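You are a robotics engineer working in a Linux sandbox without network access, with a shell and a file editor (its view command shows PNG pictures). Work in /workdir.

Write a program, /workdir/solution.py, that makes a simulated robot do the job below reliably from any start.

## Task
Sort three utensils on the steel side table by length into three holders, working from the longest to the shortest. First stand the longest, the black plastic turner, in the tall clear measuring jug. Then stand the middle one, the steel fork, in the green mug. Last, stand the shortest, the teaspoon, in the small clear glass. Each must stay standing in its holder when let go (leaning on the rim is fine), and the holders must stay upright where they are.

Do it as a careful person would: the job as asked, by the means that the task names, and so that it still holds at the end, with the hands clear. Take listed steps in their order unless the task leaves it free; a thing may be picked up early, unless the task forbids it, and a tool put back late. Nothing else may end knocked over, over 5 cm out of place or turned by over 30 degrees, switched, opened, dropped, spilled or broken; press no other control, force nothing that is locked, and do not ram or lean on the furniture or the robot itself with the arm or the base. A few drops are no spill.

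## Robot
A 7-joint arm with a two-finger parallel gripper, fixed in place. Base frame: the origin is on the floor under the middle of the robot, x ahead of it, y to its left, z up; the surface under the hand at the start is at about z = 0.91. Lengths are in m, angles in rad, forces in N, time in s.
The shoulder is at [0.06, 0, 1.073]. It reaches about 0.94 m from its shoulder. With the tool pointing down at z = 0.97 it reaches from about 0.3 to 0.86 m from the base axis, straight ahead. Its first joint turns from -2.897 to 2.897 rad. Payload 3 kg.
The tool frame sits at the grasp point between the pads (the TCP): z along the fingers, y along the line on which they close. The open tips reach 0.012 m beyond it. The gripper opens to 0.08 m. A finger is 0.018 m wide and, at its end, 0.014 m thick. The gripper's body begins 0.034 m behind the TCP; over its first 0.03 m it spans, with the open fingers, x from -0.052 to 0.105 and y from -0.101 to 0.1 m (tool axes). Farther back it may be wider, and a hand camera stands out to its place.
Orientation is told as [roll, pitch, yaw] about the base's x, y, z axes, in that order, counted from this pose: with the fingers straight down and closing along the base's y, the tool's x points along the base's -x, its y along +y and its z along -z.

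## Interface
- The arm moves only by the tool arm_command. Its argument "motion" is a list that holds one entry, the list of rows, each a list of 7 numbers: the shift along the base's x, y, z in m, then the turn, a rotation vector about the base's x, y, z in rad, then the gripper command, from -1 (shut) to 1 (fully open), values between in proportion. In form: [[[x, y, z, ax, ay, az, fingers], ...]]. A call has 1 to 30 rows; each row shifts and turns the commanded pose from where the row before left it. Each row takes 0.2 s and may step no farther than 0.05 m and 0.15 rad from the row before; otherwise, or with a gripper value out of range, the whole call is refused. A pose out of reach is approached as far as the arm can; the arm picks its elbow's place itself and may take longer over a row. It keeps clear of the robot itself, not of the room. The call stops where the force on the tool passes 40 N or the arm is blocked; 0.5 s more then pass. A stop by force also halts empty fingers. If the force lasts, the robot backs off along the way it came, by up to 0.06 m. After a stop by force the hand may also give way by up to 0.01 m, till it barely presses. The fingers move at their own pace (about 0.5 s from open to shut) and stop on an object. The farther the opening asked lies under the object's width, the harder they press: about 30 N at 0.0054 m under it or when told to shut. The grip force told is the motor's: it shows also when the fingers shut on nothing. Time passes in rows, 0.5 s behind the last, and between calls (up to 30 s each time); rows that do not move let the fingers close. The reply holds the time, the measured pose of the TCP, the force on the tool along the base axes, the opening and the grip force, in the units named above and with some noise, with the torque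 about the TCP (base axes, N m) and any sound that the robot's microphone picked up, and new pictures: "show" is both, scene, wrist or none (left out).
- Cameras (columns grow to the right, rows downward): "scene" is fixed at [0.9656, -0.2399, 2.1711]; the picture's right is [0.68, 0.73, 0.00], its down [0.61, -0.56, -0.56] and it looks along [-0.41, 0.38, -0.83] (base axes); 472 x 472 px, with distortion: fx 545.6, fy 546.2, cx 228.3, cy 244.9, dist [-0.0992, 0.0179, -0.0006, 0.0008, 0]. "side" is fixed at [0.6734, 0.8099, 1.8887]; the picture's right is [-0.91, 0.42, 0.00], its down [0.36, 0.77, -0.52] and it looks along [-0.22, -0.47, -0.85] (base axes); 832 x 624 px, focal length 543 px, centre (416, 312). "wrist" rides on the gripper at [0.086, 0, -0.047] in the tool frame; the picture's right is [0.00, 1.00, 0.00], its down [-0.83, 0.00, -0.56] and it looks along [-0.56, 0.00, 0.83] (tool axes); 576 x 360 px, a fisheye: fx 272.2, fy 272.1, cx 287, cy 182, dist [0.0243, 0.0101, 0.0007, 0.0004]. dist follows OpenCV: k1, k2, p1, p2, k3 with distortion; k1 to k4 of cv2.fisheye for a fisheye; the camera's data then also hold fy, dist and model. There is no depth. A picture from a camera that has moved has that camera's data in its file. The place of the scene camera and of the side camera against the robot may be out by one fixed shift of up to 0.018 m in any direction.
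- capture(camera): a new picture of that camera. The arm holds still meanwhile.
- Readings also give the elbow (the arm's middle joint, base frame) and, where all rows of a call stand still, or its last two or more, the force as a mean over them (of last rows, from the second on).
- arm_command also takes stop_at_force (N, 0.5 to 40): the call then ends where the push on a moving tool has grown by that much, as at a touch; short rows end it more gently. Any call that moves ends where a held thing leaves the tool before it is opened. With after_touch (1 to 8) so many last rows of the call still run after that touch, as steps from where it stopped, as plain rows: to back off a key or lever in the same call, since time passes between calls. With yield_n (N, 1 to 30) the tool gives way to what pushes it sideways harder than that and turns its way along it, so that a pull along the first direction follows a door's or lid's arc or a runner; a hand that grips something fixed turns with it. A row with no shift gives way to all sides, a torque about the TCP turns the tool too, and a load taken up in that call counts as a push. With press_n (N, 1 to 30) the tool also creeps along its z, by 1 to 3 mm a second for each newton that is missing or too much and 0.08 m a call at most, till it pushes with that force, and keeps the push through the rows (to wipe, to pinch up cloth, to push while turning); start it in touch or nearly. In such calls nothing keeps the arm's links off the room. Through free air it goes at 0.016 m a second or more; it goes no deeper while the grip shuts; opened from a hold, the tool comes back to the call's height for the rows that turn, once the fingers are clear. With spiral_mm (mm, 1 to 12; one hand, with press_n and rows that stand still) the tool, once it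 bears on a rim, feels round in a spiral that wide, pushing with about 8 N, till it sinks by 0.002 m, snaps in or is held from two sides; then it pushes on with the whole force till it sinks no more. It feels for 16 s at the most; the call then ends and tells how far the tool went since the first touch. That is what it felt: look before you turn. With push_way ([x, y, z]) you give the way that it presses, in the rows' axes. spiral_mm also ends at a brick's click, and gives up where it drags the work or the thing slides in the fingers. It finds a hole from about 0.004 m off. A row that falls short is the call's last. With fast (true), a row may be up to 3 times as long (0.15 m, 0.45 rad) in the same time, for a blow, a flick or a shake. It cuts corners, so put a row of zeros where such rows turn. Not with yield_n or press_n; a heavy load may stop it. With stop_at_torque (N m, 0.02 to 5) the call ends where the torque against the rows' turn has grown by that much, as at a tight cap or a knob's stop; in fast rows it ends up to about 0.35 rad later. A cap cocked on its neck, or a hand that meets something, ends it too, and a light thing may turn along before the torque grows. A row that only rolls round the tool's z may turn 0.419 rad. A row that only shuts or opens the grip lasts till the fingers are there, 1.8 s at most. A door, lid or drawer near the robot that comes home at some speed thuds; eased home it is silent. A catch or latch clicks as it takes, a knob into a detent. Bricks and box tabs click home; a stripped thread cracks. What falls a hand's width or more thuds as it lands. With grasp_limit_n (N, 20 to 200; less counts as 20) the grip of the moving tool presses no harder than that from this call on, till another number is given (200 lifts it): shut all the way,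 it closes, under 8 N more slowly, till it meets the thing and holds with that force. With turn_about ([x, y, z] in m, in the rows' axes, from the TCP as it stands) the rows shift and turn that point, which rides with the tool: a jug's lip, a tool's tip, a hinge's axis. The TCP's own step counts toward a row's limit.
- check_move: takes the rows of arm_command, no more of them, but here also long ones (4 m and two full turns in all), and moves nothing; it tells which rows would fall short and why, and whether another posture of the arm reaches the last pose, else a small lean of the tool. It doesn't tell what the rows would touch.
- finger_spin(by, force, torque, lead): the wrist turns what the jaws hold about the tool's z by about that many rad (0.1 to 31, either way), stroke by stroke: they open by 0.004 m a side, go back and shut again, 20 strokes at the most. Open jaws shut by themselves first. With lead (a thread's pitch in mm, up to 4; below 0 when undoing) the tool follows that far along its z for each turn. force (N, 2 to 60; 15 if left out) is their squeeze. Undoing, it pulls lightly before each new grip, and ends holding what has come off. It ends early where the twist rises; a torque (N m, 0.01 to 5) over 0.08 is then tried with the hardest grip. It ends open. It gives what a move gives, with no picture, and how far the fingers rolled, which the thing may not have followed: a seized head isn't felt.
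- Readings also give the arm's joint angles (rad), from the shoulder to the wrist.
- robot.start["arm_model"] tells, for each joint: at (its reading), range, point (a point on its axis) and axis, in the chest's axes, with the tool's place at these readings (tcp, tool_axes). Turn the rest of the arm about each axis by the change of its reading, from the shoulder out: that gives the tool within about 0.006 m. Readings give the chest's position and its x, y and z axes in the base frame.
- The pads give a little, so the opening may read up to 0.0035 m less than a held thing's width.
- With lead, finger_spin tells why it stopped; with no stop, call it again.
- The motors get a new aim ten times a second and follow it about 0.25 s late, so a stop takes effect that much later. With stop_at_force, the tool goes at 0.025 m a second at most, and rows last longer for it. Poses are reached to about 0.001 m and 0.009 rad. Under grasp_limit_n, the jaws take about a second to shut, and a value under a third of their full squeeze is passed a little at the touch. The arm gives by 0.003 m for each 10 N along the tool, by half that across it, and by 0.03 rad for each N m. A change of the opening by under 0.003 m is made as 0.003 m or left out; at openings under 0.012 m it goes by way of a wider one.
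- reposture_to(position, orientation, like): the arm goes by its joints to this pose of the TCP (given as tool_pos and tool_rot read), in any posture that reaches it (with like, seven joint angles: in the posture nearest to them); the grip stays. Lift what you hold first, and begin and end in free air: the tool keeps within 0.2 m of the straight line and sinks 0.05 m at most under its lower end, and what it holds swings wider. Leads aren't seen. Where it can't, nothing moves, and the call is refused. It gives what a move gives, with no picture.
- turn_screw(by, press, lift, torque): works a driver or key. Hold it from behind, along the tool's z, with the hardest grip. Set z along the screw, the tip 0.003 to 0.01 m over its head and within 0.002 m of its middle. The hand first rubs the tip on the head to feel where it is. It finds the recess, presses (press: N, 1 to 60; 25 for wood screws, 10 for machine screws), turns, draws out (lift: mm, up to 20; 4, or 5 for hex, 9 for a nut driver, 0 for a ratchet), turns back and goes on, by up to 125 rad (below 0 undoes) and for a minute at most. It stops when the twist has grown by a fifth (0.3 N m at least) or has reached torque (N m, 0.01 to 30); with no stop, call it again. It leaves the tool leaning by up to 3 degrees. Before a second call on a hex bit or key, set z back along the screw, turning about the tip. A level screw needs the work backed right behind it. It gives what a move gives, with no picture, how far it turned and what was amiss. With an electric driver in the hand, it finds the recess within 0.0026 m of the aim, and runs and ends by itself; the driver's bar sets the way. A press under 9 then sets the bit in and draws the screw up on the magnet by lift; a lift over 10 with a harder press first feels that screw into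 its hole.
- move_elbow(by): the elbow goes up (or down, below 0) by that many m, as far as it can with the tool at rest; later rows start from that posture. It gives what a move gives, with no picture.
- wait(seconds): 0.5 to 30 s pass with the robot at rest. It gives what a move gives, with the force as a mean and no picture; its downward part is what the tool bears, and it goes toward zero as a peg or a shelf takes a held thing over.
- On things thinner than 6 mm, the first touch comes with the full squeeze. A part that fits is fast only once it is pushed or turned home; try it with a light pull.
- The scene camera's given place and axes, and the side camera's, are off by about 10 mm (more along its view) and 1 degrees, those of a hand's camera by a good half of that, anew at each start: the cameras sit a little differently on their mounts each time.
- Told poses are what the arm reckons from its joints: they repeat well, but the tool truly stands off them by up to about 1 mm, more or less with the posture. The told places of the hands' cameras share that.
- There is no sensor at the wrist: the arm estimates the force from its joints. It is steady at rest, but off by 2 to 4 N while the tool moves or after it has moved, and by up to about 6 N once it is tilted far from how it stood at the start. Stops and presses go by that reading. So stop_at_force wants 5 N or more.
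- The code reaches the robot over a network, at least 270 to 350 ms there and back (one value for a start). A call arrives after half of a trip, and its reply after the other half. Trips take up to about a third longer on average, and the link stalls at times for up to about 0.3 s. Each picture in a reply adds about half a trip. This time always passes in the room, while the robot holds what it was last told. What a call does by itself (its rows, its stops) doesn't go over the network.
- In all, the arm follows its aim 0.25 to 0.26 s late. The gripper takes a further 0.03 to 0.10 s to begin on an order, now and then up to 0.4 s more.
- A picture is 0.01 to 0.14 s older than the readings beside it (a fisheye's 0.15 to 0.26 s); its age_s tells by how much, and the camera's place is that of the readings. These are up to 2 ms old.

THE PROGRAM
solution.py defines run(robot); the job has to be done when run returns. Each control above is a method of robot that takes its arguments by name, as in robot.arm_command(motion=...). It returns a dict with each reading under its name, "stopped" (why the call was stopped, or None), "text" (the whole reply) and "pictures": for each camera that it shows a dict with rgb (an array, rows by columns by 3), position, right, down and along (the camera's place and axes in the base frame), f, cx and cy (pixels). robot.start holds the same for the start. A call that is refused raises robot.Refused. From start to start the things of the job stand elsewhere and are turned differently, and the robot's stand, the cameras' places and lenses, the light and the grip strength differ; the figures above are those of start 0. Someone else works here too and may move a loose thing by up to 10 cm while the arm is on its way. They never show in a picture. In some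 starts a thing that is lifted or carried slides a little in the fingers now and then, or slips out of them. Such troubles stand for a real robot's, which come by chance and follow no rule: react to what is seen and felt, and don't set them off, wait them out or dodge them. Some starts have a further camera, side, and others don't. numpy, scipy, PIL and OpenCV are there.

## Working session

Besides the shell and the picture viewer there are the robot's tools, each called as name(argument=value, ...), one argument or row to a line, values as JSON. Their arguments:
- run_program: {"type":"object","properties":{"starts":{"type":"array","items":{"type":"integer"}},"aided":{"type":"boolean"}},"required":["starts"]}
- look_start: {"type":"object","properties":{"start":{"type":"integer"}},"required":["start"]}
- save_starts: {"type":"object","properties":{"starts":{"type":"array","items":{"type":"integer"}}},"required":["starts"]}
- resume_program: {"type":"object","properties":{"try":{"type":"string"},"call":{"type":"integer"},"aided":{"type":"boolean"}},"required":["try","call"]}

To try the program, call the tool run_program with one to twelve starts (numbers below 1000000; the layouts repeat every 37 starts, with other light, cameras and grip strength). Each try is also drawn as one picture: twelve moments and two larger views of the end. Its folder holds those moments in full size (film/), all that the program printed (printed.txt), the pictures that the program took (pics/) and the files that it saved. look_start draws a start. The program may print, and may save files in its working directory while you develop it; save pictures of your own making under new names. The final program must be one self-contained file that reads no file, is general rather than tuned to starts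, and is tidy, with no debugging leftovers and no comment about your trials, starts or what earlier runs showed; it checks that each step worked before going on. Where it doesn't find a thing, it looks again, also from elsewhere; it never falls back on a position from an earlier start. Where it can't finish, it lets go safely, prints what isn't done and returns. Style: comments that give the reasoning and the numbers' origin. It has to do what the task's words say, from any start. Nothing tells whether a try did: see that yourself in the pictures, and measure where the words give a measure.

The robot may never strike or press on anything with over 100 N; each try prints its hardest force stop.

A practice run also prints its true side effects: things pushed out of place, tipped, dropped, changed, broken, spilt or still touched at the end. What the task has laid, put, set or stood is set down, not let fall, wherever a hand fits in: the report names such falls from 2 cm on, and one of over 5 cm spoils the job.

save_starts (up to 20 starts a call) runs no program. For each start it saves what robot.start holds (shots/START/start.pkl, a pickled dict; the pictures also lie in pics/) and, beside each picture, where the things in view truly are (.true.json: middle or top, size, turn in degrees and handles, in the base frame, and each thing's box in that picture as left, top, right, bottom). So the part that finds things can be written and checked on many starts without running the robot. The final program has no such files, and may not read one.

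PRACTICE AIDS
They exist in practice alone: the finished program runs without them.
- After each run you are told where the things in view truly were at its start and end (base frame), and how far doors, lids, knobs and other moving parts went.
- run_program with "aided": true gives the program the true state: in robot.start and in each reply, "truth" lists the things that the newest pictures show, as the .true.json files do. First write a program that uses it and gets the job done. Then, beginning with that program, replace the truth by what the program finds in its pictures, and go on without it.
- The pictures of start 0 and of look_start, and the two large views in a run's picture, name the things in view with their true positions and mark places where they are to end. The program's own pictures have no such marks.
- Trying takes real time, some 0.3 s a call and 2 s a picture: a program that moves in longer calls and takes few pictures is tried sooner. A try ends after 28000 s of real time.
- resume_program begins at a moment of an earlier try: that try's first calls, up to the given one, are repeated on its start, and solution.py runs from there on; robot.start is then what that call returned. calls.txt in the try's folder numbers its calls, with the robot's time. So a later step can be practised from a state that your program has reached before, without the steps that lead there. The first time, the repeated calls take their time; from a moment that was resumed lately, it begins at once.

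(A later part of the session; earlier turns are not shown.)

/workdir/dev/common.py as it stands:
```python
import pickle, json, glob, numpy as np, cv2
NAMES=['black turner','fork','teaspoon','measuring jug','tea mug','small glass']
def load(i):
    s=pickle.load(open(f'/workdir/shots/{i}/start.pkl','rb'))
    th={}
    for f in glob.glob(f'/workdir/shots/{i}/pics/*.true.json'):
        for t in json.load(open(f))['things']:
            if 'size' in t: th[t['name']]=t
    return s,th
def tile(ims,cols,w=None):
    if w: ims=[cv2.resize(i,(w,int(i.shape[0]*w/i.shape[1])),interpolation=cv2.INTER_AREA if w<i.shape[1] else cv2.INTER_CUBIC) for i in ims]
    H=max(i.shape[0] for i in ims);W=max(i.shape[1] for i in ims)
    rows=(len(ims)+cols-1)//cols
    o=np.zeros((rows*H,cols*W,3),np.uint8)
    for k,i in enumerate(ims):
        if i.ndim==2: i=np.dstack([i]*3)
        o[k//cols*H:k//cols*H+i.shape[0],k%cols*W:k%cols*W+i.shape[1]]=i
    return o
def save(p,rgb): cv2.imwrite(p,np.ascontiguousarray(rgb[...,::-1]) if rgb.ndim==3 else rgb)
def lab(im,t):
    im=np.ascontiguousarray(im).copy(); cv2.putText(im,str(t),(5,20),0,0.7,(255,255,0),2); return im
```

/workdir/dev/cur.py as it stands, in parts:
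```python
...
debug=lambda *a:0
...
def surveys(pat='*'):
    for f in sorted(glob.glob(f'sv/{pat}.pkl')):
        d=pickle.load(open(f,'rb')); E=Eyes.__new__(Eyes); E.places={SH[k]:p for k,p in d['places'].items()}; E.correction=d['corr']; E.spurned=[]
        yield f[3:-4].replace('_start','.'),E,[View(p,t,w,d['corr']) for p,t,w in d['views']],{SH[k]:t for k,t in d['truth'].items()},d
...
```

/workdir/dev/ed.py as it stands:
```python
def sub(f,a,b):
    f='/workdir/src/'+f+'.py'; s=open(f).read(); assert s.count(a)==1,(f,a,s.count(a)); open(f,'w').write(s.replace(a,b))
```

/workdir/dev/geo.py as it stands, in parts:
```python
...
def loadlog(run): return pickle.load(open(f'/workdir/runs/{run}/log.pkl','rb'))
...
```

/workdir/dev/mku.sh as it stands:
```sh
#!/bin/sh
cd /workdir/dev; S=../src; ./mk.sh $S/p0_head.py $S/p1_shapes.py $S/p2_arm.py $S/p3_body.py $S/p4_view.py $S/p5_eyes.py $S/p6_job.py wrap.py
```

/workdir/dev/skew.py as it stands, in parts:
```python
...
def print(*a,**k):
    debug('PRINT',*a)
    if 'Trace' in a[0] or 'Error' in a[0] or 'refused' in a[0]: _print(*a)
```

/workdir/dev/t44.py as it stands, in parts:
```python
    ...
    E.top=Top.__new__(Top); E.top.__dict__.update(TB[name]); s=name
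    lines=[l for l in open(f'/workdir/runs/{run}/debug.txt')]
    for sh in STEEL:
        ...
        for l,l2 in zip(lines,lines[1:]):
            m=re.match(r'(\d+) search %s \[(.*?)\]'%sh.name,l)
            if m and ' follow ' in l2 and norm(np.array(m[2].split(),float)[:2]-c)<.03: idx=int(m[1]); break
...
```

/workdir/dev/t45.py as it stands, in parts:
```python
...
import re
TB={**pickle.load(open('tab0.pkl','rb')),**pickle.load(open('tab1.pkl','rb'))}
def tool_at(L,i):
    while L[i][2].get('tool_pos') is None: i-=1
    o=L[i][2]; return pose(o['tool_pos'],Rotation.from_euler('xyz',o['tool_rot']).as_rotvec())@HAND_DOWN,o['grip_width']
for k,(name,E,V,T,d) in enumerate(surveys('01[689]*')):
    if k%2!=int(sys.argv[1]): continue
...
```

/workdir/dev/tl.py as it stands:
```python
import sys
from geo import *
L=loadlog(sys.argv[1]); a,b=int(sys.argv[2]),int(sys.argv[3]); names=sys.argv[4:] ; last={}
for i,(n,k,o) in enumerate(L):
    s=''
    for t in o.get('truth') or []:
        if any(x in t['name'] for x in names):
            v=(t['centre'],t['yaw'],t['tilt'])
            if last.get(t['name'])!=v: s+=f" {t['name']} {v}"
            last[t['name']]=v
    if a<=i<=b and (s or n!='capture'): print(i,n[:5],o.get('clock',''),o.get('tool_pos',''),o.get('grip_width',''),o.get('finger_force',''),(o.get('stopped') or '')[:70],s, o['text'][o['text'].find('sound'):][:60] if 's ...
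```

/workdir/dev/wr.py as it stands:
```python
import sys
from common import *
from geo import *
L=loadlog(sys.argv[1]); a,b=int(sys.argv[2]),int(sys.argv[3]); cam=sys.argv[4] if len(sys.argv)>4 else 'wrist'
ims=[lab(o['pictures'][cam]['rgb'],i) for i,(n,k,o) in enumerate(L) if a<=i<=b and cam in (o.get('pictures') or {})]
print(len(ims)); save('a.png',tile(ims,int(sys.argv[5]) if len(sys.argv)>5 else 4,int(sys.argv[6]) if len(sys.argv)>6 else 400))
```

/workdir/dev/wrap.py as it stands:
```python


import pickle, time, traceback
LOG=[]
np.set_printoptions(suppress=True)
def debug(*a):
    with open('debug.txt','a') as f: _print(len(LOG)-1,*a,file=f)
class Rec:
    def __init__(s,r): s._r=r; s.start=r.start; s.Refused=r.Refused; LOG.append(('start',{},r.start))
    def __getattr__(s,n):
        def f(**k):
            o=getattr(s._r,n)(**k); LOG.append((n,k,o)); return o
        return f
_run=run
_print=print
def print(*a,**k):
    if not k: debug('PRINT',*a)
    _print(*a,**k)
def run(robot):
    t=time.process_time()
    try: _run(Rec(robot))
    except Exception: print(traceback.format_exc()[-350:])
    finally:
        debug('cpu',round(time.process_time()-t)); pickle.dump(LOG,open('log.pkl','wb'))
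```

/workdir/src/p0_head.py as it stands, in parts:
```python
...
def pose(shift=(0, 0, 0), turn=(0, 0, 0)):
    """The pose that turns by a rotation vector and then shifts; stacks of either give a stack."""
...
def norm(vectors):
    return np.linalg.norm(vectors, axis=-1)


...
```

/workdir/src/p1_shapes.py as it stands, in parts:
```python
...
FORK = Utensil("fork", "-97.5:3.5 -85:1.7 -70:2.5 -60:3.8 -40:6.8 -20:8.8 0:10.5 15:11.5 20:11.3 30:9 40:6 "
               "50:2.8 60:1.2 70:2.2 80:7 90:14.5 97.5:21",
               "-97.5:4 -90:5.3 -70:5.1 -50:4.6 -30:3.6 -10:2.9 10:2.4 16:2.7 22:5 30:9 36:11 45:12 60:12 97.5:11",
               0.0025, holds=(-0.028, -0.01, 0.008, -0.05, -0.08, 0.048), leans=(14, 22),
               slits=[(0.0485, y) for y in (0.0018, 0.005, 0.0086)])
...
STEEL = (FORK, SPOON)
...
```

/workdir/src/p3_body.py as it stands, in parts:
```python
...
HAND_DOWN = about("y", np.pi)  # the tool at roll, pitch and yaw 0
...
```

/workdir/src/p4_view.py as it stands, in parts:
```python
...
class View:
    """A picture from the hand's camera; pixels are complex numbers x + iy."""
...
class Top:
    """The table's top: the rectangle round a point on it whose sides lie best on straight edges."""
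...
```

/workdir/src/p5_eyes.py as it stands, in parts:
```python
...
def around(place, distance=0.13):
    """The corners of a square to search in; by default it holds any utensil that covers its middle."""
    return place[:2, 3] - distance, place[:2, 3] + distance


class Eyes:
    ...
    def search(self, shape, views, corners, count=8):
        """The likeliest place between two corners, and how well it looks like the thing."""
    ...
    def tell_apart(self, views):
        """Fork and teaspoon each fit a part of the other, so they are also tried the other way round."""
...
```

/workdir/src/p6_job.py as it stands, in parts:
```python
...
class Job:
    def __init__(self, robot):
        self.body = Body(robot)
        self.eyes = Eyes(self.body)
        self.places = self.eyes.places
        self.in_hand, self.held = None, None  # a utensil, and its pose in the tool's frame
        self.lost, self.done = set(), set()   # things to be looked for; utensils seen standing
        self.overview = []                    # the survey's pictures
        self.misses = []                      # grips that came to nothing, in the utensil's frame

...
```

```bash
cd /workdir/dev; export OMP_NUM_THREADS=1; cat > t46.py <<'E'
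from cur import *
import cur,re
TB={**pickle.load(open('tab0.pkl','rb')),**pickle.load(open('tab1.pkl','rb'))}
def tool_at(L,i):
    while L[i][2].get('tool_pos') is None: i-=1
    o=L[i][2]; return pose(o['tool_pos'],Rotation.from_euler('xyz',o['tool_rot']).as_rotvec())@HAND_DOWN,o['grip_width']
last=[]
cur.debug=lambda *a: last.append(a[1:]) if a[0]=='apart' else 0
for k,(name,E,V,T,d) in enumerate(surveys('01[689]*')):
    if k%2!=int(sys.argv[1]): continue
    run=name.replace('.','_start'); L=loadlog(run)
    E.top=Top.__new__(Top); E.top.__dict__.update(TB[name]); s=name
    lines=[l for l in open(f'/workdir/runs/{run}/debug.txt')]; C={}
    for sh in STEEL:
        c=np.array(T[sh]['centre'][:2])
        for l,l2 in zip(lines,lines[1:]):
            m=re.match(r'(\d+) search %s \[(.*?)\]'%sh.name,l)
            if m and ' follow ' in l2 and norm(np.array(m[2].split(),float)[:2]-c)<.03: C[sh]=View(L[int(m[1])][2]['pictures']['wrist'],*tool_at(L,int(m[1])),d['corr']); break
    if len(C)<2: continue
    for homes in (STEEL,STEEL[::-1]):
        for sh in STEEL: E.places.pop(sh,None)
        for sh,h in zip(STEEL,homes): E.places[sh],_=E.search(sh,V+[C[h]],around(pose(T[h]['centre'])))
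        ok0=norm(E.places[FORK][:2,3]-T[FORK]['centre'][:2])<.03
        E.tell_apart(list(C.values())); s+=' | %d %.2f %.2f -> %s'%(ok0,*last[-1],[round(1e3*norm(E.places[sh][:2,3]-T[sh]['centre'][:2])) for sh in STEEL])
    print(s,flush=True)
E
(timeout 560 python t46.py 0 > o0.txt 2>&1 &  timeout 560 python t46.py 1 > o1.txt 2>&1; wait); paste o0.txt o1.txt
```

```text
016.25 | 1 3.07 1.96 -> [1, 3] | 0 1.46 3.32 -> [2, 1]	016.26 | 1 2.69 1.71 -> [5, 3] | 0 1.77 2.87 -> [2, 4]
016.27 | 1 2.09 1.89 -> [4, 4] | 0 1.87 2.18 -> [3, 1]	016.28 | 1 4.16 2.66 -> [2, 1] | 0 2.14 4.27 -> [2, 0]
016.29 | 1 4.00 2.34 -> [2, 0] | 0 1.25 3.93 -> [2, 2]	016.30 | 1 3.40 1.82 -> [4, 4] | 0 1.43 3.86 -> [1, 1]
016.31 | 1 3.99 2.24 -> [2, 1] | 0 1.95 3.96 -> [3, 1]	016.32 | 1 2.88 2.17 -> [8, 0] | 0 2.09 2.89 -> [7, 0]
016.33 | 1 3.85 2.26 -> [7, 2] | 1 1.47 4.41 -> [1, 1]	016.34 | 1 3.10 1.78 -> [3, 1] | 0 1.70 3.39 -> [2, 1]
016.36 | 1 3.18 1.91 -> [5, 5] | 0 1.66 3.50 -> [1, 3]	018.104 | 1 4.05 2.08 -> [1, 1] | 0 1.62 4.28 -> [1, 1]
018.37 | 1 2.61 1.79 -> [1, 1] | 0 1.69 2.72 -> [1, 2]	018.38 | 1 4.55 2.64 -> [2, 5] | 0 2.53 4.63 -> [3, 1]
018.40 | 1 3.26 1.67 -> [2, 1] | 0 1.93 3.28 -> [1, 1]	018.43 | 1 3.13 1.76 -> [1, 1] | 0 1.45 3.17 -> [1, 1]
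018.45 | 1 3.22 2.23 -> [6, 1] | 0 1.85 3.49 -> [2, 1]	018.47 | 1 3.19 1.78 -> [2, 6] | 0 1.88 3.25 -> [4, 5]
018.49 | 1 4.89 2.45 -> [4, 1] | 0 2.40 4.89 -> [4, 0]	018.51 | 1 4.58 2.34 -> [4, 1] | 0 2.00 4.45 -> [3, 1]
018.67 | 1 4.46 2.25 -> [1, 3] | 0 1.57 4.52 -> [1, 2]	018.57 | 1 2.96 1.92 -> [7, 2] | 0 1.76 3.00 -> [5, 3]
019.42 | 1 2.93 1.58 -> [1, 10] | 0 1.73 2.86 -> [2, 8]	019.41 | 1 4.76 4.59 -> [1, 2] | 1 4.64 3.96 -> [4, 0]
019.92 | 1 3.25 2.02 -> [7, 2] | 0 1.81 3.54 -> [2, 2]	019.53 | 1 3.76 1.63 -> [4, 1] | 0 1.40 4.36 -> [0, 1]
```

```bash
cd /workdir/dev; export OMP_NUM_THREADS=1; python - <<'E'
from ed import sub
sub('p6_job','''                if last is None and shape in STEEL:
                    self.overview.append(views[-1])
                    self.eyes.tell_apart(self.overview)
''','''                if last is None and shape in STEEL:
                    self.eyes.tell_apart()
''')
sub('p5_eyes','''    def tell_apart(self, views):''','''    def tell_apart(self):''')
sub('p5_eyes','''        if all(shape in self.places for shape in STEEL):
''','''        if all(shape in self.places for shape in STEEL):
            views = [self.close_ups[shape] for shape in STEEL]
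''')
sub('p5_eyes','''        self.spurned = [] if sure else [*self.spurned, self.places[shape]]
''','''        self.spurned = [] if sure else [*self.spurned, self.places[shape]]
        if sure:
            self.close_ups[shape] = view
''')
sub('p5_eyes','''        self.top = None
        self.spurned = []  # matches for the thing being sought that were not borne out
''','''        self.top = None
        self.spurned = []    # matches for the thing being sought that were not borne out
        self.close_ups = {}  # for each thing, the picture that last bore it out
''')
E
./mku.sh; python -c "import ast;ast.parse(open('/workdir/solution.py').read())"
```

```text
(no output)
```

run_program(
  starts=[42,79,85,122,129,141,112,84,56,58,59,60],
  aided=true,
)

```text
start 42: the program ran to its end; ended at 433 s after 213 calls; force stops 0; side effects: none; picture: runs/020_start42/film.png
truly, at the start (base frame, m): black turner middle [0.186, 0.288, 0.932], turned -85.0 degrees; measuring jug middle [0.579, -0.139, 0.982], turned -82.0 degrees; fork middle [0.699, 0.047, 0.921], turned -33.0 degrees; tea mug middle [0.43, 0.182, 0.957], turned 102.0 degrees; teaspoon middle [0.655, 0.537, 0.917], turned -139.0 degrees; small glass middle [0.68, 0.252, 0.95], turned -84.0 degrees
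truly, at the end (base frame, m): black turner middle [0.6, -0.148, 1.014], turned -45.0 degrees; measuring jug middle [0.579, -0.139, 0.982], turned -83.0 degrees; fork middle [0.42, 0.187, 0.998], turned -60.0 degrees; tea mug middle [0.43, 0.182, 0.957], turned 102.0 degrees; teaspoon middle [0.669, 0.266, 0.976], turned -46.0 degrees; small glass middle [0.68, 0.252, 0.95], turned -84.0 degrees; kitchen roll middle [0.965, 0.095, 1.025], turned 135.0 degrees
Trouble: the fork is not where it was.
The turner stands in the measuring jug.
The fork stands in the green mug.
The teaspoon stands in the small glass.

start 79: the program ran to its end; ended at 5326 s after 1947 calls; force stops 0; side effects: none; picture: runs/020_start79/film.png
truly, at the start (base frame, m): black turner middle [0.186, 0.288, 0.932], turned -85.0 degrees; measuring jug middle [0.579, -0.139, 0.982], turned -82.0 degrees; fork middle [0.699, 0.047, 0.921], turned -33.0 degrees; tea mug middle [0.43, 0.182, 0.957], turned 102.0 degrees; teaspoon middle [0.655, 0.537, 0.917], turned -139.0 degrees; small glass middle [0.68, 0.252, 0.95], turned -84.0 degrees; white dish middle [0.172, 0.337, 0.921], turned 135.0 degrees; cured ham slice middle [0.052, 0.497, 0.953], its own corners [[0.07, 0.537, 0.953], [0.01, 0.479, 0.951], [0.033, 0.453, 0.957], [0.095, 0.512, 0.955]], 64% lying open
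truly, at the end (base frame, m): black turner middle [0.593, -0.142, 1.009], turned -48.0 degrees; measuring jug middle [0.579, -0.139, 0.982], turned -83.0 degrees; fork middle [0.42, 0.187, 0.998], turned -61.0 degrees; tea mug middle [0.43, 0.182, 0.957], turned 102.0 degrees; teaspoon middle [0.676, 0.559, 0.915], turned -140.0 degrees; small glass middle [0.68, 0.252, 0.95], turned -84.0 degrees; kitchen roll middle [0.965, 0.095, 1.025], turned 135.0 degrees
truly, parts that move: pail handle turns from 0 (shut) to 190 (open) degrees: -0 at the start, -0 to -0 on the way, -0 at the end
Trouble: the utensil slipped out of the fingers.
Trouble: the teaspoon is nowhere to be seen.
Trouble: the teaspoon is nowhere to be seen.
Trouble: the teaspoon is nowhere to be seen.
Trouble: the teaspoon is nowhere to be seen.
Trouble: the teaspoon is nowhere to be seen.
Trouble: the teaspoon is nowhere to be seen.
Trouble: the teaspoon is nowhere to be seen.
Trouble: the teaspoon is nowhere to be seen.
Trouble: the teaspoon is nowhere to be seen.
Trouble: the teaspoon is nowhere to be seen.
Trouble: the teaspoon is nowhere to be seen.
Trouble: the teaspoon is nowhere to be seen.
Trouble: the teaspoon is nowhere to be seen.
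Trouble: the teaspoon is nowhere to be seen.
Trouble: the teaspoon is nowhere to be seen.
Trouble: the teaspoon is nowhere to be seen.
Trouble: the teaspoon is nowhere to be seen.
Trouble: the teaspoon is nowhere to be seen.
Trouble: the teaspoon is nowhere to be seen.
Trouble: the teaspoon is nowhere to be seen.
Trouble: the teaspoon is nowhere to be seen.
Trouble: the teaspoon is nowhere to be seen.
Trouble: the teaspoon is nowhere to be seen.
Trouble: the teaspoon is nowhere to be seen.
Trouble: the teaspoon is nowhere to be seen.
Trouble: the teaspoon is nowhere to be seen.
Trouble: the teaspoon is nowhere to be seen.
Trouble: the teaspoon is nowhere to be seen.
Trouble: the teaspoon is nowhere to be seen.
Trouble: the teaspoon is nowhere to be seen.
Trouble: the teaspoon is nowhere to be seen.
Trouble: the teaspoon is nowhere to be seen.
Trouble: the teaspoon is nowhere to be seen.
Trouble: the teaspoon is nowhere to be seen.
Trouble: the teaspoon is nowhere to be seen.
Trouble: the teaspoon is nowhere to be seen.
Trouble: the teaspoon is nowhere to be seen.
Trouble: the teaspoon is nowhere to be seen.
Trouble: the teaspoon is nowhere to be seen.
Trouble: the teaspoon is nowhere to be seen.
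Trouble: the teaspoon is nowhere to be seen.
Trouble: the teaspoon is nowhere to be seen.
Trouble: the teaspoon is nowhere to be seen.
Trouble: the teaspoon is nowhere to be seen.
Trouble: the teaspoon is nowhere to be seen.
Trouble: the teaspoon is nowhere to be seen.
Trouble: the teaspoon is nowhere to be seen.
The turner stands in the measuring jug.
The fork stands in the green mug.
Not done: the teaspoon was not seen standing in the small glass.

start 85: the program ran to its end; ended at 335 s after 163 calls; force stops 0; side effects: none; picture: runs/020_start85/film.png
truly, at the start (base frame, m): black turner middle [0.151, 0.323, 0.932], turned -85.0 degrees; measuring jug middle [0.554, 0.029, 0.982], turned -22.0 degrees; fork middle [0.67, 0.163, 0.921], turned -59.0 degrees; tea mug middle [0.501, 0.356, 0.957], turned -10.0 degrees; teaspoon middle [0.7, 0.482, 0.917], turned -49.0 degrees; small glass middle [0.385, 0.305, 0.95], turned 59.0 degrees
truly, at the end (base frame, m): black turner middle [0.554, 0.015, 1.009], turned -54.0 degrees; measuring jug middle [0.554, 0.028, 0.982], turned -22.0 degrees; fork middle [0.48, 0.386, 0.998], turned -79.0 degrees; tea mug middle [0.501, 0.357, 0.957], turned -9.0 degrees; teaspoon middle [0.372, 0.319, 0.975], turned -47.0 degrees; small glass middle [0.385, 0.306, 0.95], turned 59.0 degrees; white dish middle [0.136, 0.372, 0.921], turned 135.0 degrees
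The turner stands in the measuring jug.
The fork stands in the green mug.
The teaspoon stands in the small glass.

start 122: the program ran to its end; ended at 311 s after 148 calls; force stops 0; side effects: none; picture: runs/020_start122/film.png
truly, at the start (base frame, m): black turner middle [0.151, 0.323, 0.932], turned -85.0 degrees; measuring jug middle [0.554, 0.029, 0.982], turned -22.0 degrees; fork middle [0.67, 0.163, 0.921], turned -59.0 degrees; tea mug middle [0.501, 0.356, 0.957], turned -10.0 degrees; teaspoon middle [0.7, 0.482, 0.917], turned -49.0 degrees; small glass middle [0.385, 0.305, 0.95], turned 59.0 degrees
truly, at the end (base frame, m): black turner middle [0.555, 0.017, 1.009], turned -50.0 degrees; measuring jug middle [0.554, 0.029, 0.982], turned -22.0 degrees; fork middle [0.477, 0.385, 0.998], turned -75.0 degrees; tea mug middle [0.501, 0.357, 0.957], turned -9.0 degrees; teaspoon middle [0.386, 0.324, 0.976], turned -99.0 degrees; small glass middle [0.385, 0.306, 0.95], turned 59.0 degrees; white dish middle [0.136, 0.372, 0.921], turned 135.0 degrees
The turner stands in the measuring jug.
The fork stands in the green mug.
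The teaspoon stands in the small glass.

start 129: the program ran to its end; ended at 373 s after 173 calls; force stops 0; side effects: none; picture: runs/020_start129/film.png
truly, at the start (base frame, m): black turner middle [0.186, 0.358, 0.932], turned -85.0 degrees; measuring jug middle [0.642, -0.027, 0.982], turned 20.0 degrees; fork middle [0.542, 0.235, 0.921], turned 30.0 degrees; tea mug middle [0.437, 0.41, 0.957], turned 87.0 degrees; teaspoon middle [0.45, 0.762, 0.917], turned 41.0 degrees; small glass middle [0.721, 0.534, 0.95], turned -57.0 degrees
truly, at the end (base frame, m): black turner middle [0.651, -0.055, 1.014], turned -45.0 degrees; measuring jug middle [0.642, -0.028, 0.982], turned 20.0 degrees; fork middle [0.434, 0.419, 0.998], turned -83.0 degrees; tea mug middle [0.437, 0.41, 0.957], turned 87.0 degrees; teaspoon middle [0.723, 0.55, 0.976], turned -105.0 degrees; small glass middle [0.719, 0.532, 0.95], turned -57.0 degrees; kitchen roll middle [0.999, 0.292, 1.025], turned 135.0 degrees
truly, parts that move: pail handle turns from 0 (shut) to 190 (open) degrees: -0 at the start, -0 to -0 on the way, -0 at the end
Trouble: the teaspoon is not where it was.
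The turner stands in the measuring jug.
The fork stands in the green mug.
The teaspoon stands in the small glass.

start 141: the program ran to its end; ended at 372 s after 183 calls; force stops 0; side effects: none; picture: runs/020_start141/film.png
truly, at the start (base frame, m): black turner middle [0.222, 0.394, 0.932], turned -85.0 degrees; measuring jug middle [0.612, -0.059, 0.982], turned 110.0 degrees; fork middle [0.759, 0.342, 0.921], turned 114.0 degrees; tea mug middle [0.717, 0.146, 0.957], turned -170.0 degrees; teaspoon middle [0.734, 0.526, 0.917], turned 115.0 degrees; small glass middle [0.497, 0.487, 0.95], turned -122.0 degrees
truly, at the end (base frame, m): black turner middle [0.636, -0.089, 1.009], turned -41.0 degrees; measuring jug middle [0.613, -0.06, 0.982], turned 110.0 degrees; fork middle [0.727, 0.175, 0.998], turned -76.0 degrees; tea mug middle [0.717, 0.146, 0.957], turned -170.0 degrees; teaspoon middle [0.489, 0.503, 0.976], turned -59.0 degrees; small glass middle [0.497, 0.487, 0.95], turned -122.0 degrees; white dish middle [0.207, 0.443, 0.921], turned 135.0 degrees; greasing pad middle [0.403, 0.827, 0.942], turned 135.0 degrees
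Trouble: the teaspoon is not where it was.
The turner stands in the measuring jug.
The fork stands in the green mug.
The teaspoon stands in the small glass.

start 112: the program ran to its end; ended at 434 s after 202 calls; force stops 0; side effects: none; picture: runs/020_start112/film.png
truly, at the start (base frame, m): black turner middle [0.222, 0.323, 0.932], turned -85.0 degrees; measuring jug middle [0.473, 0.031, 0.982], turned 103.0 degrees; fork middle [0.723, 0.206, 0.921], turned -123.0 degrees; tea mug middle [0.548, 0.21, 0.957], turned 0.0 degrees; teaspoon middle [0.764, 0.419, 0.917], turned -129.0 degrees; small glass middle [0.322, 0.522, 0.95], turned 117.0 degrees
truly, at the end (base frame, m): black turner middle [0.497, 0.004, 1.009], turned -29.0 degrees; measuring jug middle [0.473, 0.03, 0.982], turned 102.0 degrees; fork middle [0.51, 0.192, 0.998], turned 45.0 degrees; tea mug middle [0.547, 0.21, 0.957], turned 0.0 degrees; teaspoon middle [0.312, 0.514, 0.975], turned 47.0 degrees; small glass middle [0.325, 0.526, 0.95], turned 117.0 degrees; white dish middle [0.207, 0.372, 0.921], turned 135.0 degrees; ham slice middle [0.149, 0.67, 0.956], its own corners [[0.185, 0.655, 0.956], [0.119, 0.702, 0.954], [0.102, 0.678, 0.958], [0.161, 0.63, 0.953]], 30% lying open; ham slice middle [0.114, 0.623, 0.958], its own corners [[0.155, 0.601, 0.952], [0.082, 0.658, 0.95], [0.078, 0.653, 0.953], [0.163, 0.597, 0.955]], 28% lying open; ham slice middle [0.142, 0.655, 0.95], its own corners [[0.199, 0.651, 0.95], [0.136, 0.713, 0.95], [0.082, 0.678, 0.95], [0.152, 0.597, 0.95]], 100% lying open; cured ham slice middle [0.087, 0.532, 0.953], its own corners [[0.105, 0.572, 0.953], [0.046, 0.515, 0.951], [0.068, 0.488, 0.957], [0.13, 0.548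, 0.955]], 64% lying open; greasing pad middle [0.403, 0.757, 0.942], turned 135.0 degrees; ham slice middle [0.072, 0.592, 0.95], its own corners [[0.132, 0.574, 0.95], [0.066, 0.649, 0.95], [0.015, 0.613, 0.95], [0.077, 0.533, 0.95]], 100% lying open; drain shelf middle [0.073, 0.591, 0.931], turned 133.0 degrees; ham slice middle [0.044, 0.577, 0.961], its own corners [[0.061, 0.58, 0.976], [0.037, 0.603, 0.964], [0.021, 0.558, 0.966], [0.056, 0.561, 0.969]], 46% lying open; ham pan middle [0.073, 0.591, 0.943], turned 133.0 degrees
Trouble: the utensil slipped out of the fingers.
Trouble: the utensil slipped out of the fingers.
The turner stands in the measuring jug.
The fork stands in the green mug.
The teaspoon stands in the small glass.

start 84: the program ran to its end; ended at 445 s after 223 calls; force stops 0; side effects: none; picture: runs/020_start84/film.png
truly, at the start (base frame, m): black turner middle [0.116, 0.358, 0.932], turned -85.0 degrees; measuring jug middle [0.618, 0.115, 0.982], turned 120.0 degrees; fork middle [0.745, 0.439, 0.921], turned 137.0 degrees; tea mug middle [0.256, 0.182, 0.957], turned -177.0 degrees; teaspoon middle [0.438, 0.727, 0.917], turned -124.0 degrees; small glass middle [0.414, 0.337, 0.95], turned 85.0 degrees
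truly, at the end (base frame, m): black turner middle [0.65, 0.096, 1.01], turned -17.0 degrees; measuring jug middle [0.619, 0.115, 0.982], turned 120.0 degrees; fork middle [0.248, 0.182, 0.998], turned 3.0 degrees; tea mug middle [0.257, 0.182, 0.957], turned -177.0 degrees; teaspoon middle [0.396, 0.337, 0.976], turned -5.0 degrees; small glass middle [0.414, 0.337, 0.95], turned 85.0 degrees
truly, parts that move: pail handle turns from 0 (shut) to 190 (open) degrees: -0 at the start, -0 to -0 on the way, -0 at the end
Trouble: the teaspoon is not where it was.
Trouble: the arm fell short of its goal.
The turner stands in the measuring jug.
The fork stands in the green mug.
The teaspoon stands in the small glass.

start 56: the program ran to its end; ended at 341 s after 162 calls; force stops 0; side effects: none; picture: runs/020_start56/film.png
truly, at the start (base frame, m): black turner middle [0.186, 0.358, 0.932], turned -85.0 degrees; measuring jug middle [0.689, -0.088, 0.982], turned 172.0 degrees; fork middle [0.674, 0.292, 0.921], turned 175.0 degrees; tea mug middle [0.468, 0.282, 0.957], turned -122.0 degrees; teaspoon middle [0.325, 0.623, 0.917], turned 87.0 degrees; small glass middle [0.558, 0.578, 0.95], turned 137.0 degrees; kitchen roll middle [0.878, 0.17, 1.025], turned 135.0 degrees
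truly, at the end (base frame, m): black turner middle [0.718, -0.11, 1.009], turned -56.0 degrees; measuring jug middle [0.69, -0.088, 0.982], turned 172.0 degrees; fork middle [0.456, 0.282, 0.998], turned 33.0 degrees; tea mug middle [0.469, 0.282, 0.957], turned -122.0 degrees; teaspoon middle [0.553, 0.595, 0.975], turned -73.0 degrees; small glass middle [0.558, 0.578, 0.95], turned 137.0 degrees; greasing pad middle [0.368, 0.792, 0.942], turned 135.0 degrees
The turner stands in the measuring jug.
The fork stands in the green mug.
The teaspoon stands in the small glass.

start 58: the program ran to its end; ended at 329 s after 158 calls; force stops 0; side effects: none; picture: runs/020_start58/film.png
truly, at the start (base frame, m): black turner middle [0.151, 0.394, 0.932], turned -85.0 degrees; measuring jug middle [0.464, 0.003, 0.982], turned 122.0 degrees; fork middle [0.609, 0.203, 0.921], turned 173.0 degrees; tea mug middle [0.419, 0.301, 0.957], turned -26.0 degrees; teaspoon middle [0.419, 0.499, 0.917], turned 63.0 degrees; small glass middle [0.573, 0.457, 0.95], turned 63.0 degrees
truly, at the end (base frame, m): black turner middle [0.495, -0.017, 1.009], turned -19.0 degrees; measuring jug middle [0.465, 0.003, 0.982], turned 122.0 degrees; fork middle [0.377, 0.301, 0.998], turned 15.0 degrees; tea mug middle [0.419, 0.3, 0.957], turned -26.0 degrees; teaspoon middle [0.573, 0.475, 0.975], turned -90.0 degrees; small glass middle [0.573, 0.457, 0.95], turned 63.0 degrees
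The turner stands in the measuring jug.
The fork stands in the green mug.
The teaspoon stands in the small glass.

start 59: the program ran to its end; ended at 305 s after 144 calls; force stops 0; side effects: none; picture: runs/020_start59/film.png
truly, at the start (base frame, m): black turner middle [0.222, 0.394, 0.932], turned -85.0 degrees; measuring jug middle [0.595, 0.013, 0.982], turned 73.0 degrees; fork middle [0.494, 0.314, 0.921], turned 110.0 degrees; tea mug middle [0.709, 0.226, 0.957], turned 34.0 degrees; teaspoon middle [0.361, 0.67, 0.917], turned -62.0 degrees; small glass middle [0.551, 0.668, 0.95], turned -49.0 degrees
truly, at the end (base frame, m): black turner middle [0.607, -0.019, 1.009], turned -47.0 degrees; measuring jug middle [0.595, 0.013, 0.982], turned 73.0 degrees; fork middle [0.717, 0.204, 0.998], turned 152.0 degrees; tea mug middle [0.708, 0.226, 0.957], turned 34.0 degrees; teaspoon middle [0.546, 0.686, 0.975], turned -74.0 degrees; small glass middle [0.551, 0.668, 0.95], turned -49.0 degrees; greasing pad middle [0.403, 0.827, 0.942], turned 135.0 degrees
The turner stands in the measuring jug.
The fork stands in the green mug.
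The teaspoon stands in the small glass.

start 60: the program ran to its end; ended at 399 s after 196 calls; force stops 0; side effects: none; picture: runs/020_start60/film.png
truly, at the start (base frame, m): black turner middle [0.186, 0.288, 0.932], turned -85.0 degrees; measuring jug middle [0.559, -0.022, 0.982], turned 149.0 degrees; fork middle [0.75, 0.266, 0.921], turned 64.0 degrees; tea mug middle [0.461, 0.197, 0.957], turned 64.0 degrees; teaspoon middle [0.448, 0.417, 0.917], turned -84.0 degrees; small glass middle [0.52, 0.511, 0.95], turned 147.0 degrees; white dish middle [0.172, 0.337, 0.921], turned 135.0 degrees; cured ham slice middle [0.052, 0.497, 0.953], its own corners [[0.07, 0.537, 0.953], [0.01, 0.479, 0.951], [0.033, 0.453, 0.957], [0.095, 0.512, 0.955]], 64% lying open
truly, at the end (base frame, m): black turner middle [0.578, -0.053, 1.009], turned -73.0 degrees; measuring jug middle [0.559, -0.023, 0.982], turned 149.0 degrees; fork middle [0.43, 0.195, 0.998], turned -30.0 degrees; tea mug middle [0.46, 0.197, 0.957], turned 64.0 degrees; teaspoon middle [0.52, 0.529, 0.975], turned -91.0 degrees; small glass middle [0.52, 0.511, 0.95], turned 147.0 degrees; greasing pad middle [0.368, 0.721, 0.942], turned 135.0 degrees
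Trouble: the utensil slipped out of the fingers.
The turner stands in the measuring jug.
The fork stands in the green mug.
The teaspoon stands in the small glass.
```

```bash
cd /workdir/dev; export OMP_NUM_THREADS=1; grep -v -e ' route ' -e 'gone' ../runs/020_start79/debug.txt | awk '/pick teaspoon/{f=1} f' | head -50 | cut -c1-140; python - <<'E'
from common import *
from geo import *
import re
L=loadlog('020_start79')
idx=[int(l.split()[0]) for l in open('/workdir/runs/020_start79/debug.txt') if 'follow teaspoon' in l]
print(idx[:20])
ims=[lab(L[i][2]['pictures']['wrist']['rgb'],i) for i in idx[:9]]
save('a.png',tile(ims,3,520))
E
```

```text
126 pick teaspoon 113 3.74 [[-0.21, -0.0, -0.978], [-0.01, -0.0, 0.014]]
132 follow teaspoon 0.52 0.37 451 1.0
134 follow teaspoon 0.42 0.28 609 2.2
135 down None [-0.4  0.2  0.1]
136 shut 0.0059
137 PRINT Trouble: the utensil slipped out of the fingers.
144 search teaspoon [0.677 0.559 0.91 ] [  0.27 286.8 ] [0.51, 0.39, 0.34, 0.2]
147 search teaspoon [0.676 0.558 0.91 ] [  0.28 442.57] [0.59, 0.46, 0.24, -0.04]
147 follow teaspoon 0.26 0.27 166 5.4
147 search teaspoon [0.676 0.558 0.91 ] [  0.28 442.78] [0.47, 0.37, 0.25, 0.24]
149 search teaspoon [0.677 0.559 0.91 ] [  0.28 696.33] [0.55, 0.32, 0.29, 0.34]
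149 follow teaspoon 0.45 0.33 257 5.1
162 search teaspoon [0.677 0.559 0.91 ] [  0.27 885.87] [0.43, 0.28, 0.24, 0.27]
169 search teaspoon [0.677 0.559 0.91 ] [   0.29 1124.25] [0.51, 0.34, 0.23, 0.3]
169 follow teaspoon 0.34 0.33 254 6.2
169 search teaspoon [0.677 0.559 0.91 ] [   0.29 1124.51] [0.41, 0.27, 0.2, 0.26]
171 search teaspoon [0.677 0.559 0.91 ] [   0.28 1370.14] [0.41, 0.26, 0.28, 0.09]
171 follow teaspoon 0.34 0.29 259 4.1
171 search teaspoon [0.677 0.559 0.91 ] [   0.28 1370.14] [0.33, 0.21, 0.29, 0.09]
173 search teaspoon [0.677 0.56  0.91 ] [   0.29 1605.44] [0.37, 0.23, 0.36, 0.04]
173 follow teaspoon 0.31 0.32 260 5.3
173 PRINT Trouble: the teaspoon is nowhere to be seen.
180 search teaspoon [0.677 0.558 0.91 ] [  0.3  287.45] [0.2, 0.14, 0.14, 0.09]
183 search teaspoon [0.677 0.558 0.91 ] [  0.29 442.18] [0.22, 0.17, 0.12, 0.13]
183 follow teaspoon 0.23 0.26 175 8.8
183 search teaspoon [0.677 0.558 0.91 ] [  0.29 442.15] [0.17, 0.13, 0.11, 0.09]
185 search teaspoon [0.677 0.559 0.91 ] [  0.28 693.98] [0.18, 0.11, 0.1, 0.13]
185 follow teaspoon 0.44 0.33 256 6.1
198 search teaspoon [0.677 0.559 0.91 ] [  0.28 883.04] [0.14, 0.04, 0.01, 0.15, 0.09]
205 search teaspoon [0.677 0.561 0.91 ] [   0.29 1103.65] [0.17, 0.11, 0.08, 0.1]
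205 follow teaspoon 0.33 0.33 255 4.1
205 search teaspoon [0.185 0.448 0.91 ] [  0.19 212.88] [0.14, 0.04, 0.01, 0.14, 0.09]
209 search teaspoon [0.157 0.449 0.925] [  0.19 618.14] [-0.07, -0.04, 0.09, -0.01, 0.19, 0.11]
209 follow teaspoon 0.21 0.19 483 15.1
209 search teaspoon [0.193 0.559 0.91 ] [  0.19 442.08] [0.18, 0.01, 0.16, 0.13, 0.17, 0.11, 0.03]
211 search teaspoon [0.115 0.432 0.91 ] [  0.19 399.1 ] [0.13, -0.08, -0.07, 0.08, 0.04]
211 follow teaspoon 0.0 0.0 0 0.0
211 PRINT Trouble: the teaspoon is nowhere to be seen.
219 search teaspoon [0.602 0.503 0.91 ] [  0.2 504.3] [0.23, 0.1, 0.14, 0.1]
221 search teaspoon [0.592 0.521 0.91 ] [  0.23 798.07] [0.4, 0.22, 0.18, 0.13]
221 follow teaspoon 0.15 0.23 290 4.8
221 search teaspoon [0.592 0.521 0.91 ] [  0.23 798.06] [0.32, 0.18, 0.18, 0.13]
223 search teaspoon [0.591 0.519 0.91 ] [   0.21 1210.55] [0.28, 0.11, 0.17, 0.15]
223 follow teaspoon 0.15 0.09 422 14.2
236 search teaspoon [0.674 0.561 0.91 ] [  0.34 832.11] [0.13, -0.02, 0.17, 0.12]
243 search teaspoon [0.591 0.519 0.91 ] [   0.21 1933.99] [0.24, 0.09, 0.18, 0.1]
243 follow teaspoon 0.2 0.21 324 4.8
243 search teaspoon [0.59  0.519 0.91 ] [   0.21 1934.17] [0.19, 0.07, 0.18, 0.1]
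245 search teaspoon [0.674 0.56  0.91 ] [   0.33 1259.5 ] [0.18, 0.1, 0.16, 0.01]
245 follow teaspoon 0.34 0.31 197 2.6
[42, 132, 134, 147, 149, 169, 171, 173, 183, 185, 205, 209, 211, 221, 223, 243, 245, 247, 257, 259]
```

View /workdir/dev/a.png

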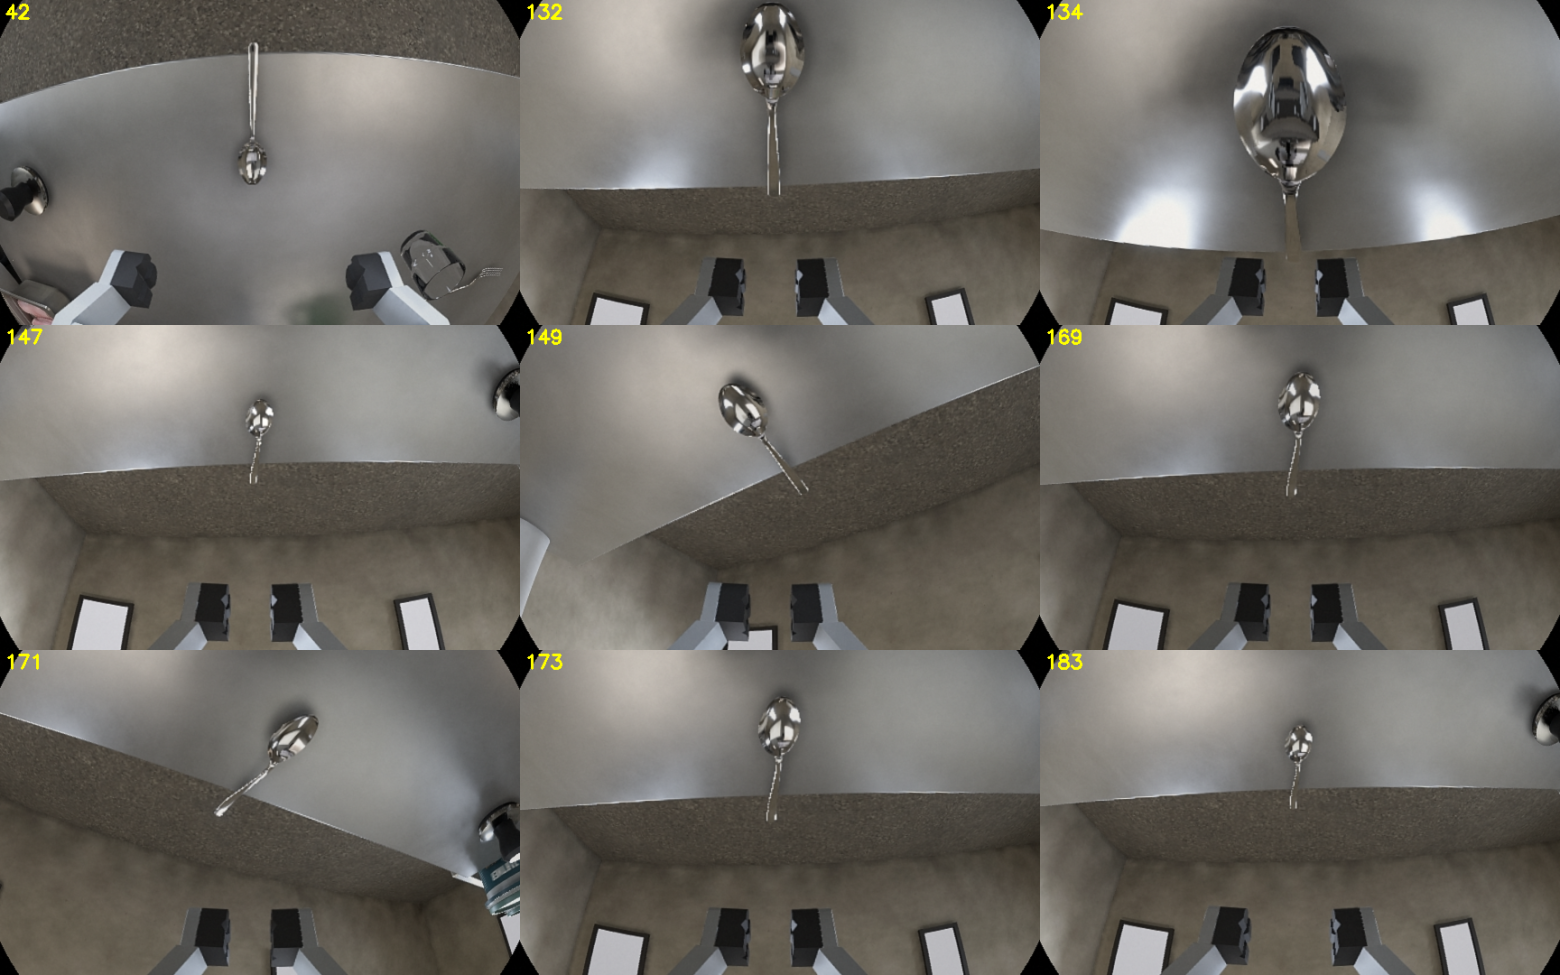

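```bash
cd /workdir/dev; export OMP_NUM_THREADS=1; grep -B6 -A3 'fell short' ../runs/020_start84/debug.txt | cut -c1-160; n=$(grep 'fell short' ../runs/020_start84/debug.txt | cut -d' ' -f1); python - <<E
from geo import *
L=loadlog('020_start84')
for i in range($n-2,$n+2):
    n,k,o=L[i]; print(i,n,{a:np.round(b,3).tolist() for a,b in k.items() if a!='motion' and a!='camera'},o.get('tool_pos'),o.get('joint angles'),o.get('stopped'))
print(L[$n][2]['text'][-400:])
E
grep -h -e apart -e ' top ' ../runs/020*/debug.txt | tr '\n' ';'; python audit.py '020*' | cut -c1-300
```

```text
159 pick teaspoon 29 3.22 [[-0.21, -0.0, -0.978], [-0.028, 0.0, 0.014]]
160 route 0.0 0.0 0.0 0.068
163 follow teaspoon 0.36 0.36 423 5.1
165 follow teaspoon 0.42 0.36 576 3.8
166 down None [0.1 0.4 0.1]
167 shut 0.0017
168 PRINT Trouble: the arm fell short of its goal.
168 route 0.0 -0.06 0.0 0.078
174 gone? measuring jug 0.32 259
174 route 0.0 0.0 0.0 0.144
166 arm_command {'stop_at_force': 7} [0.5106, 0.7015, 0.9244] [0.988, 1.051, 0.024, 0.859, -0.021, 1.025, 0.021] None
167 arm_command {} [0.5112, 0.7016, 0.9299] [0.988, 1.044, 0.024, 0.859, -0.023, 1.026, 0.019] None
168 arm_command {} [0.5056, 0.6941, 0.9973] [0.988, 0.935, 0.024, 0.878, -0.03, 1.121, 0.024] None
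169 reposture_to {'position': [0.412, 0.627, 1.051], 'orientation': [0.051, -0.04, 0.921], 'like': [1.014, 0.535, 0.046, 1.373, 0.023, 1.187, 0.123]} [0.4115, 0.6271, 1.051] [1.002, 0.534, 0.061, 1.375, 0.019, 1.185, 0.129] None
56, 0.6941, 0.9973]
tool_rot: [-0.003, -0.207, 0.988]
ft_force: [0.4, 0.3, -0.1]
moment: [0.01, 0.16, 0.09]
grip_width: 0.0017
finger_force: 30.2
joint angles: [0.988, 0.935, 0.024, 0.878, -0.03, 1.121, 0.024]
elbow: [0.225, 0.2549, 1.1939]
joints allow a turn about the tool's z of: [2.094, -3.84]
chest position: [-0.0, 0.0001, 1.073]
chest axes: [[1.0, 0.0, 0.0], [0.0, 1.0, 0.0], [0.0, 0.0, 1.0]]
31 top 45.0 [0.522 0.345 0.91 ];40 apart 4.91 2.22;31 top 45.0 [0.454 0.345 0.91 ];41 apart 3.84 1.66;33 top 45.0 [0.481 0.385 0.91 ];43 apart 3.54 2.08;32 top 45.0 [0.517 0.415 0.91 ];45 apart 3.78 1.99;32 top 45.0 [0.485 0.309 0.91 ];43 apart 3.71 1.93;34 top 45.0 [0.484 0.383 0.91 ];45 apart 4.41 2.53;32 top 45.0 [0.449 0.413 0.91 ];42 apart 3.73 2.18;32 top 45.0 [0.52  0.415 0.91 ];41 apart 2.45 1.83;31 top 45.0 [0.48  0.311 0.91 ];41 apart 3.93 2.08;31 top 45.0 [0.484 0.311 0.91 ];42 apart 3.7 2.23;31 top 45.0 [0.414 0.381 0.91 ];41 apart 3.19 1.64;32 top 45.0 [0.451 0.347 0.91 ];42 apart 4.74 1.84;020_start112 sp>67@148 | "utensil slipped out of"@148 | stop@148 | SLIP sp@165 2s 7cm z1.00 | "utensil slipped out of"@165 | stop@165 | GL>4@193 | sp fell 19
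020_start122 stop@87
020_start129 fo fell 19 | sp>56@131 | "teaspoon is not where "@132 | GL>3@162
020_start141 sp>67@118 | "teaspoon is not where "@119 | stop@134
020_start42 fo>94@104 | "fork is not where it w"@105
020_start56 
020_start58 
020_start59 
020_start60 fo>42@107 | "utensil slipped out of"@107 | stop@107 | fo fell 20
020_start79 SLIP sp@137 2s 8cm z1.00 | "utensil slipped out of"@137 | stop@137 | "teaspoon is nowhere to"@173 | "teaspoon is nowhere to"@211 | "teaspoon is nowhere to"@247 | "teaspoon is nowhere to"@283 | "teaspoon is nowhere to"@325 | "teaspoon is nowhere to"@367 | "teaspoon is nowhere to"@404 | "t
020_start84 sp>77@149 | "teaspoon is not where "@150 | "arm fell short of its "@168
020_start85 stop@88
```

```bash
cd /workdir/dev; export OMP_NUM_THREADS=1; python tl.py 020_start112 184 197 teaspoon 'small glass' | cut -c1-220; awk '$1>=180 && $1<=197' ../runs/020_start112/debug.txt | grep -v route | cut -c1-150; python tl.py 020_start129 155 166 teaspoon 'small glass' | cut -c1-220; awk '$1>=150 && $1<=166' ../runs/020_start129/debug.txt | grep -v route| cut -c1-150; python wr.py 020_start112 186 196 wrist 4 400
```

```text
184 repos 399.5 [0.4643, 0.5032, 1.0667] 0.0061 35.8   teaspoon ([0.479, 0.496, 1.041], -9.0, 47) 
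185 repos 401.3 [0.4046, 0.5218, 1.0883] 0.0061 35.6   teaspoon ([0.412, 0.522, 1.059], 27.0, 62) 
187 repos 405.2 [0.3757, 0.5205, 1.1274] 0.0061 36.1   teaspoon ([0.382, 0.523, 1.098], 35.0, 63) 
188 repos 406.5 [0.3347, 0.5194, 1.1329] 0.0061 36.1   teaspoon ([0.337, 0.523, 1.103], 46.0, 68) 
189 repos 407.7 [0.3191, 0.5198, 1.1152] 0.0061 36.2   teaspoon ([0.32, 0.522, 1.085], 50.0, 71) 
191 arm_c 413.9 [0.319, 0.5192, 1.0695] 0.0061 35.8   teaspoon ([0.32, 0.522, 1.039], 50.0, 71) small glass ([0.323, 0.522, 0.95], 117.0, 0) 
193 arm_c 419.4 [0.3187, 0.5191, 1.0248] 0.0061 35.9   teaspoon ([0.32, 0.522, 0.994], 51.0, 71) small glass ([0.325, 0.526, 0.95], 117.0, 0) 
194 captu       teaspoon ([0.32, 0.522, 0.993], 51.0, 71) 
195 arm_c 421.6 [0.3188, 0.5191, 1.0238] 0.0221 0.1   teaspoon ([0.312, 0.514, 0.975], 47.0, 58) 
196 arm_c 423.3 [0.3337, 0.5335, 1.0907] 0.0221 0.0   
197 repos 425.3 [0.3687, 0.5531, 1.1013] 0.0221 0.1   
180 down None [-0.5  0.4  0.9]
181 shut 0.0061
186 hand 0.42 0.53 25
186 follow small glass 0.55 0.55 303 1.2
186 stand teaspoon 15 0.46
190 hand 0.51 0.52 3
191 in None [ 0.  -0.  -0.4] 0.0061
193 in None [-0.3 -0.1  0.9] 0.0061
156 repos 340.4 [0.6639, 0.5185, 1.125] 0.0065 31.2   teaspoon ([0.656, 0.512, 1.098], -131.0, 60) 
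157 repos 342.0 [0.7067, 0.5331, 1.1295] 0.0065 30.8   teaspoon ([0.704, 0.531, 1.1], -118.0, 71) 
158 repos 343.3 [0.7208, 0.5373, 1.1118] 0.0065 31.0   teaspoon ([0.72, 0.536, 1.082], -112.0, 73) 
160 arm_c 349.4 [0.7212, 0.5382, 1.0669] 0.0065 31.0   teaspoon ([0.721, 0.537, 1.037], -111.0, 73) 
162 arm_c 354.8 [0.7216, 0.5374, 1.0205] 0.0065 31.3   teaspoon ([0.72, 0.536, 0.991], -112.0, 73) small glass ([0.719, 0.532, 0.95], -57.0, 0) 
164 arm_c 356.9 [0.7216, 0.5374, 1.0206] 0.0223 0.1   teaspoon ([0.723, 0.55, 0.976], -105.0, 61) 
165 arm_c 358.8 [0.712, 0.5068, 1.0827] 0.0223 0.0   
166 repos 361.1 [0.7011, 0.4827, 1.1003] 0.0223 0.0   
155 hand 0.43 0.52 21
155 follow small glass 0.49 0.49 447 2.9
155 stand teaspoon 5 0.8
159 hand 0.46 0.47 1
160 in None [0.1 0.5 0.2] 0.0065
162 in None [ 0.5 -0.3 -0.2] 0.0065
4
```

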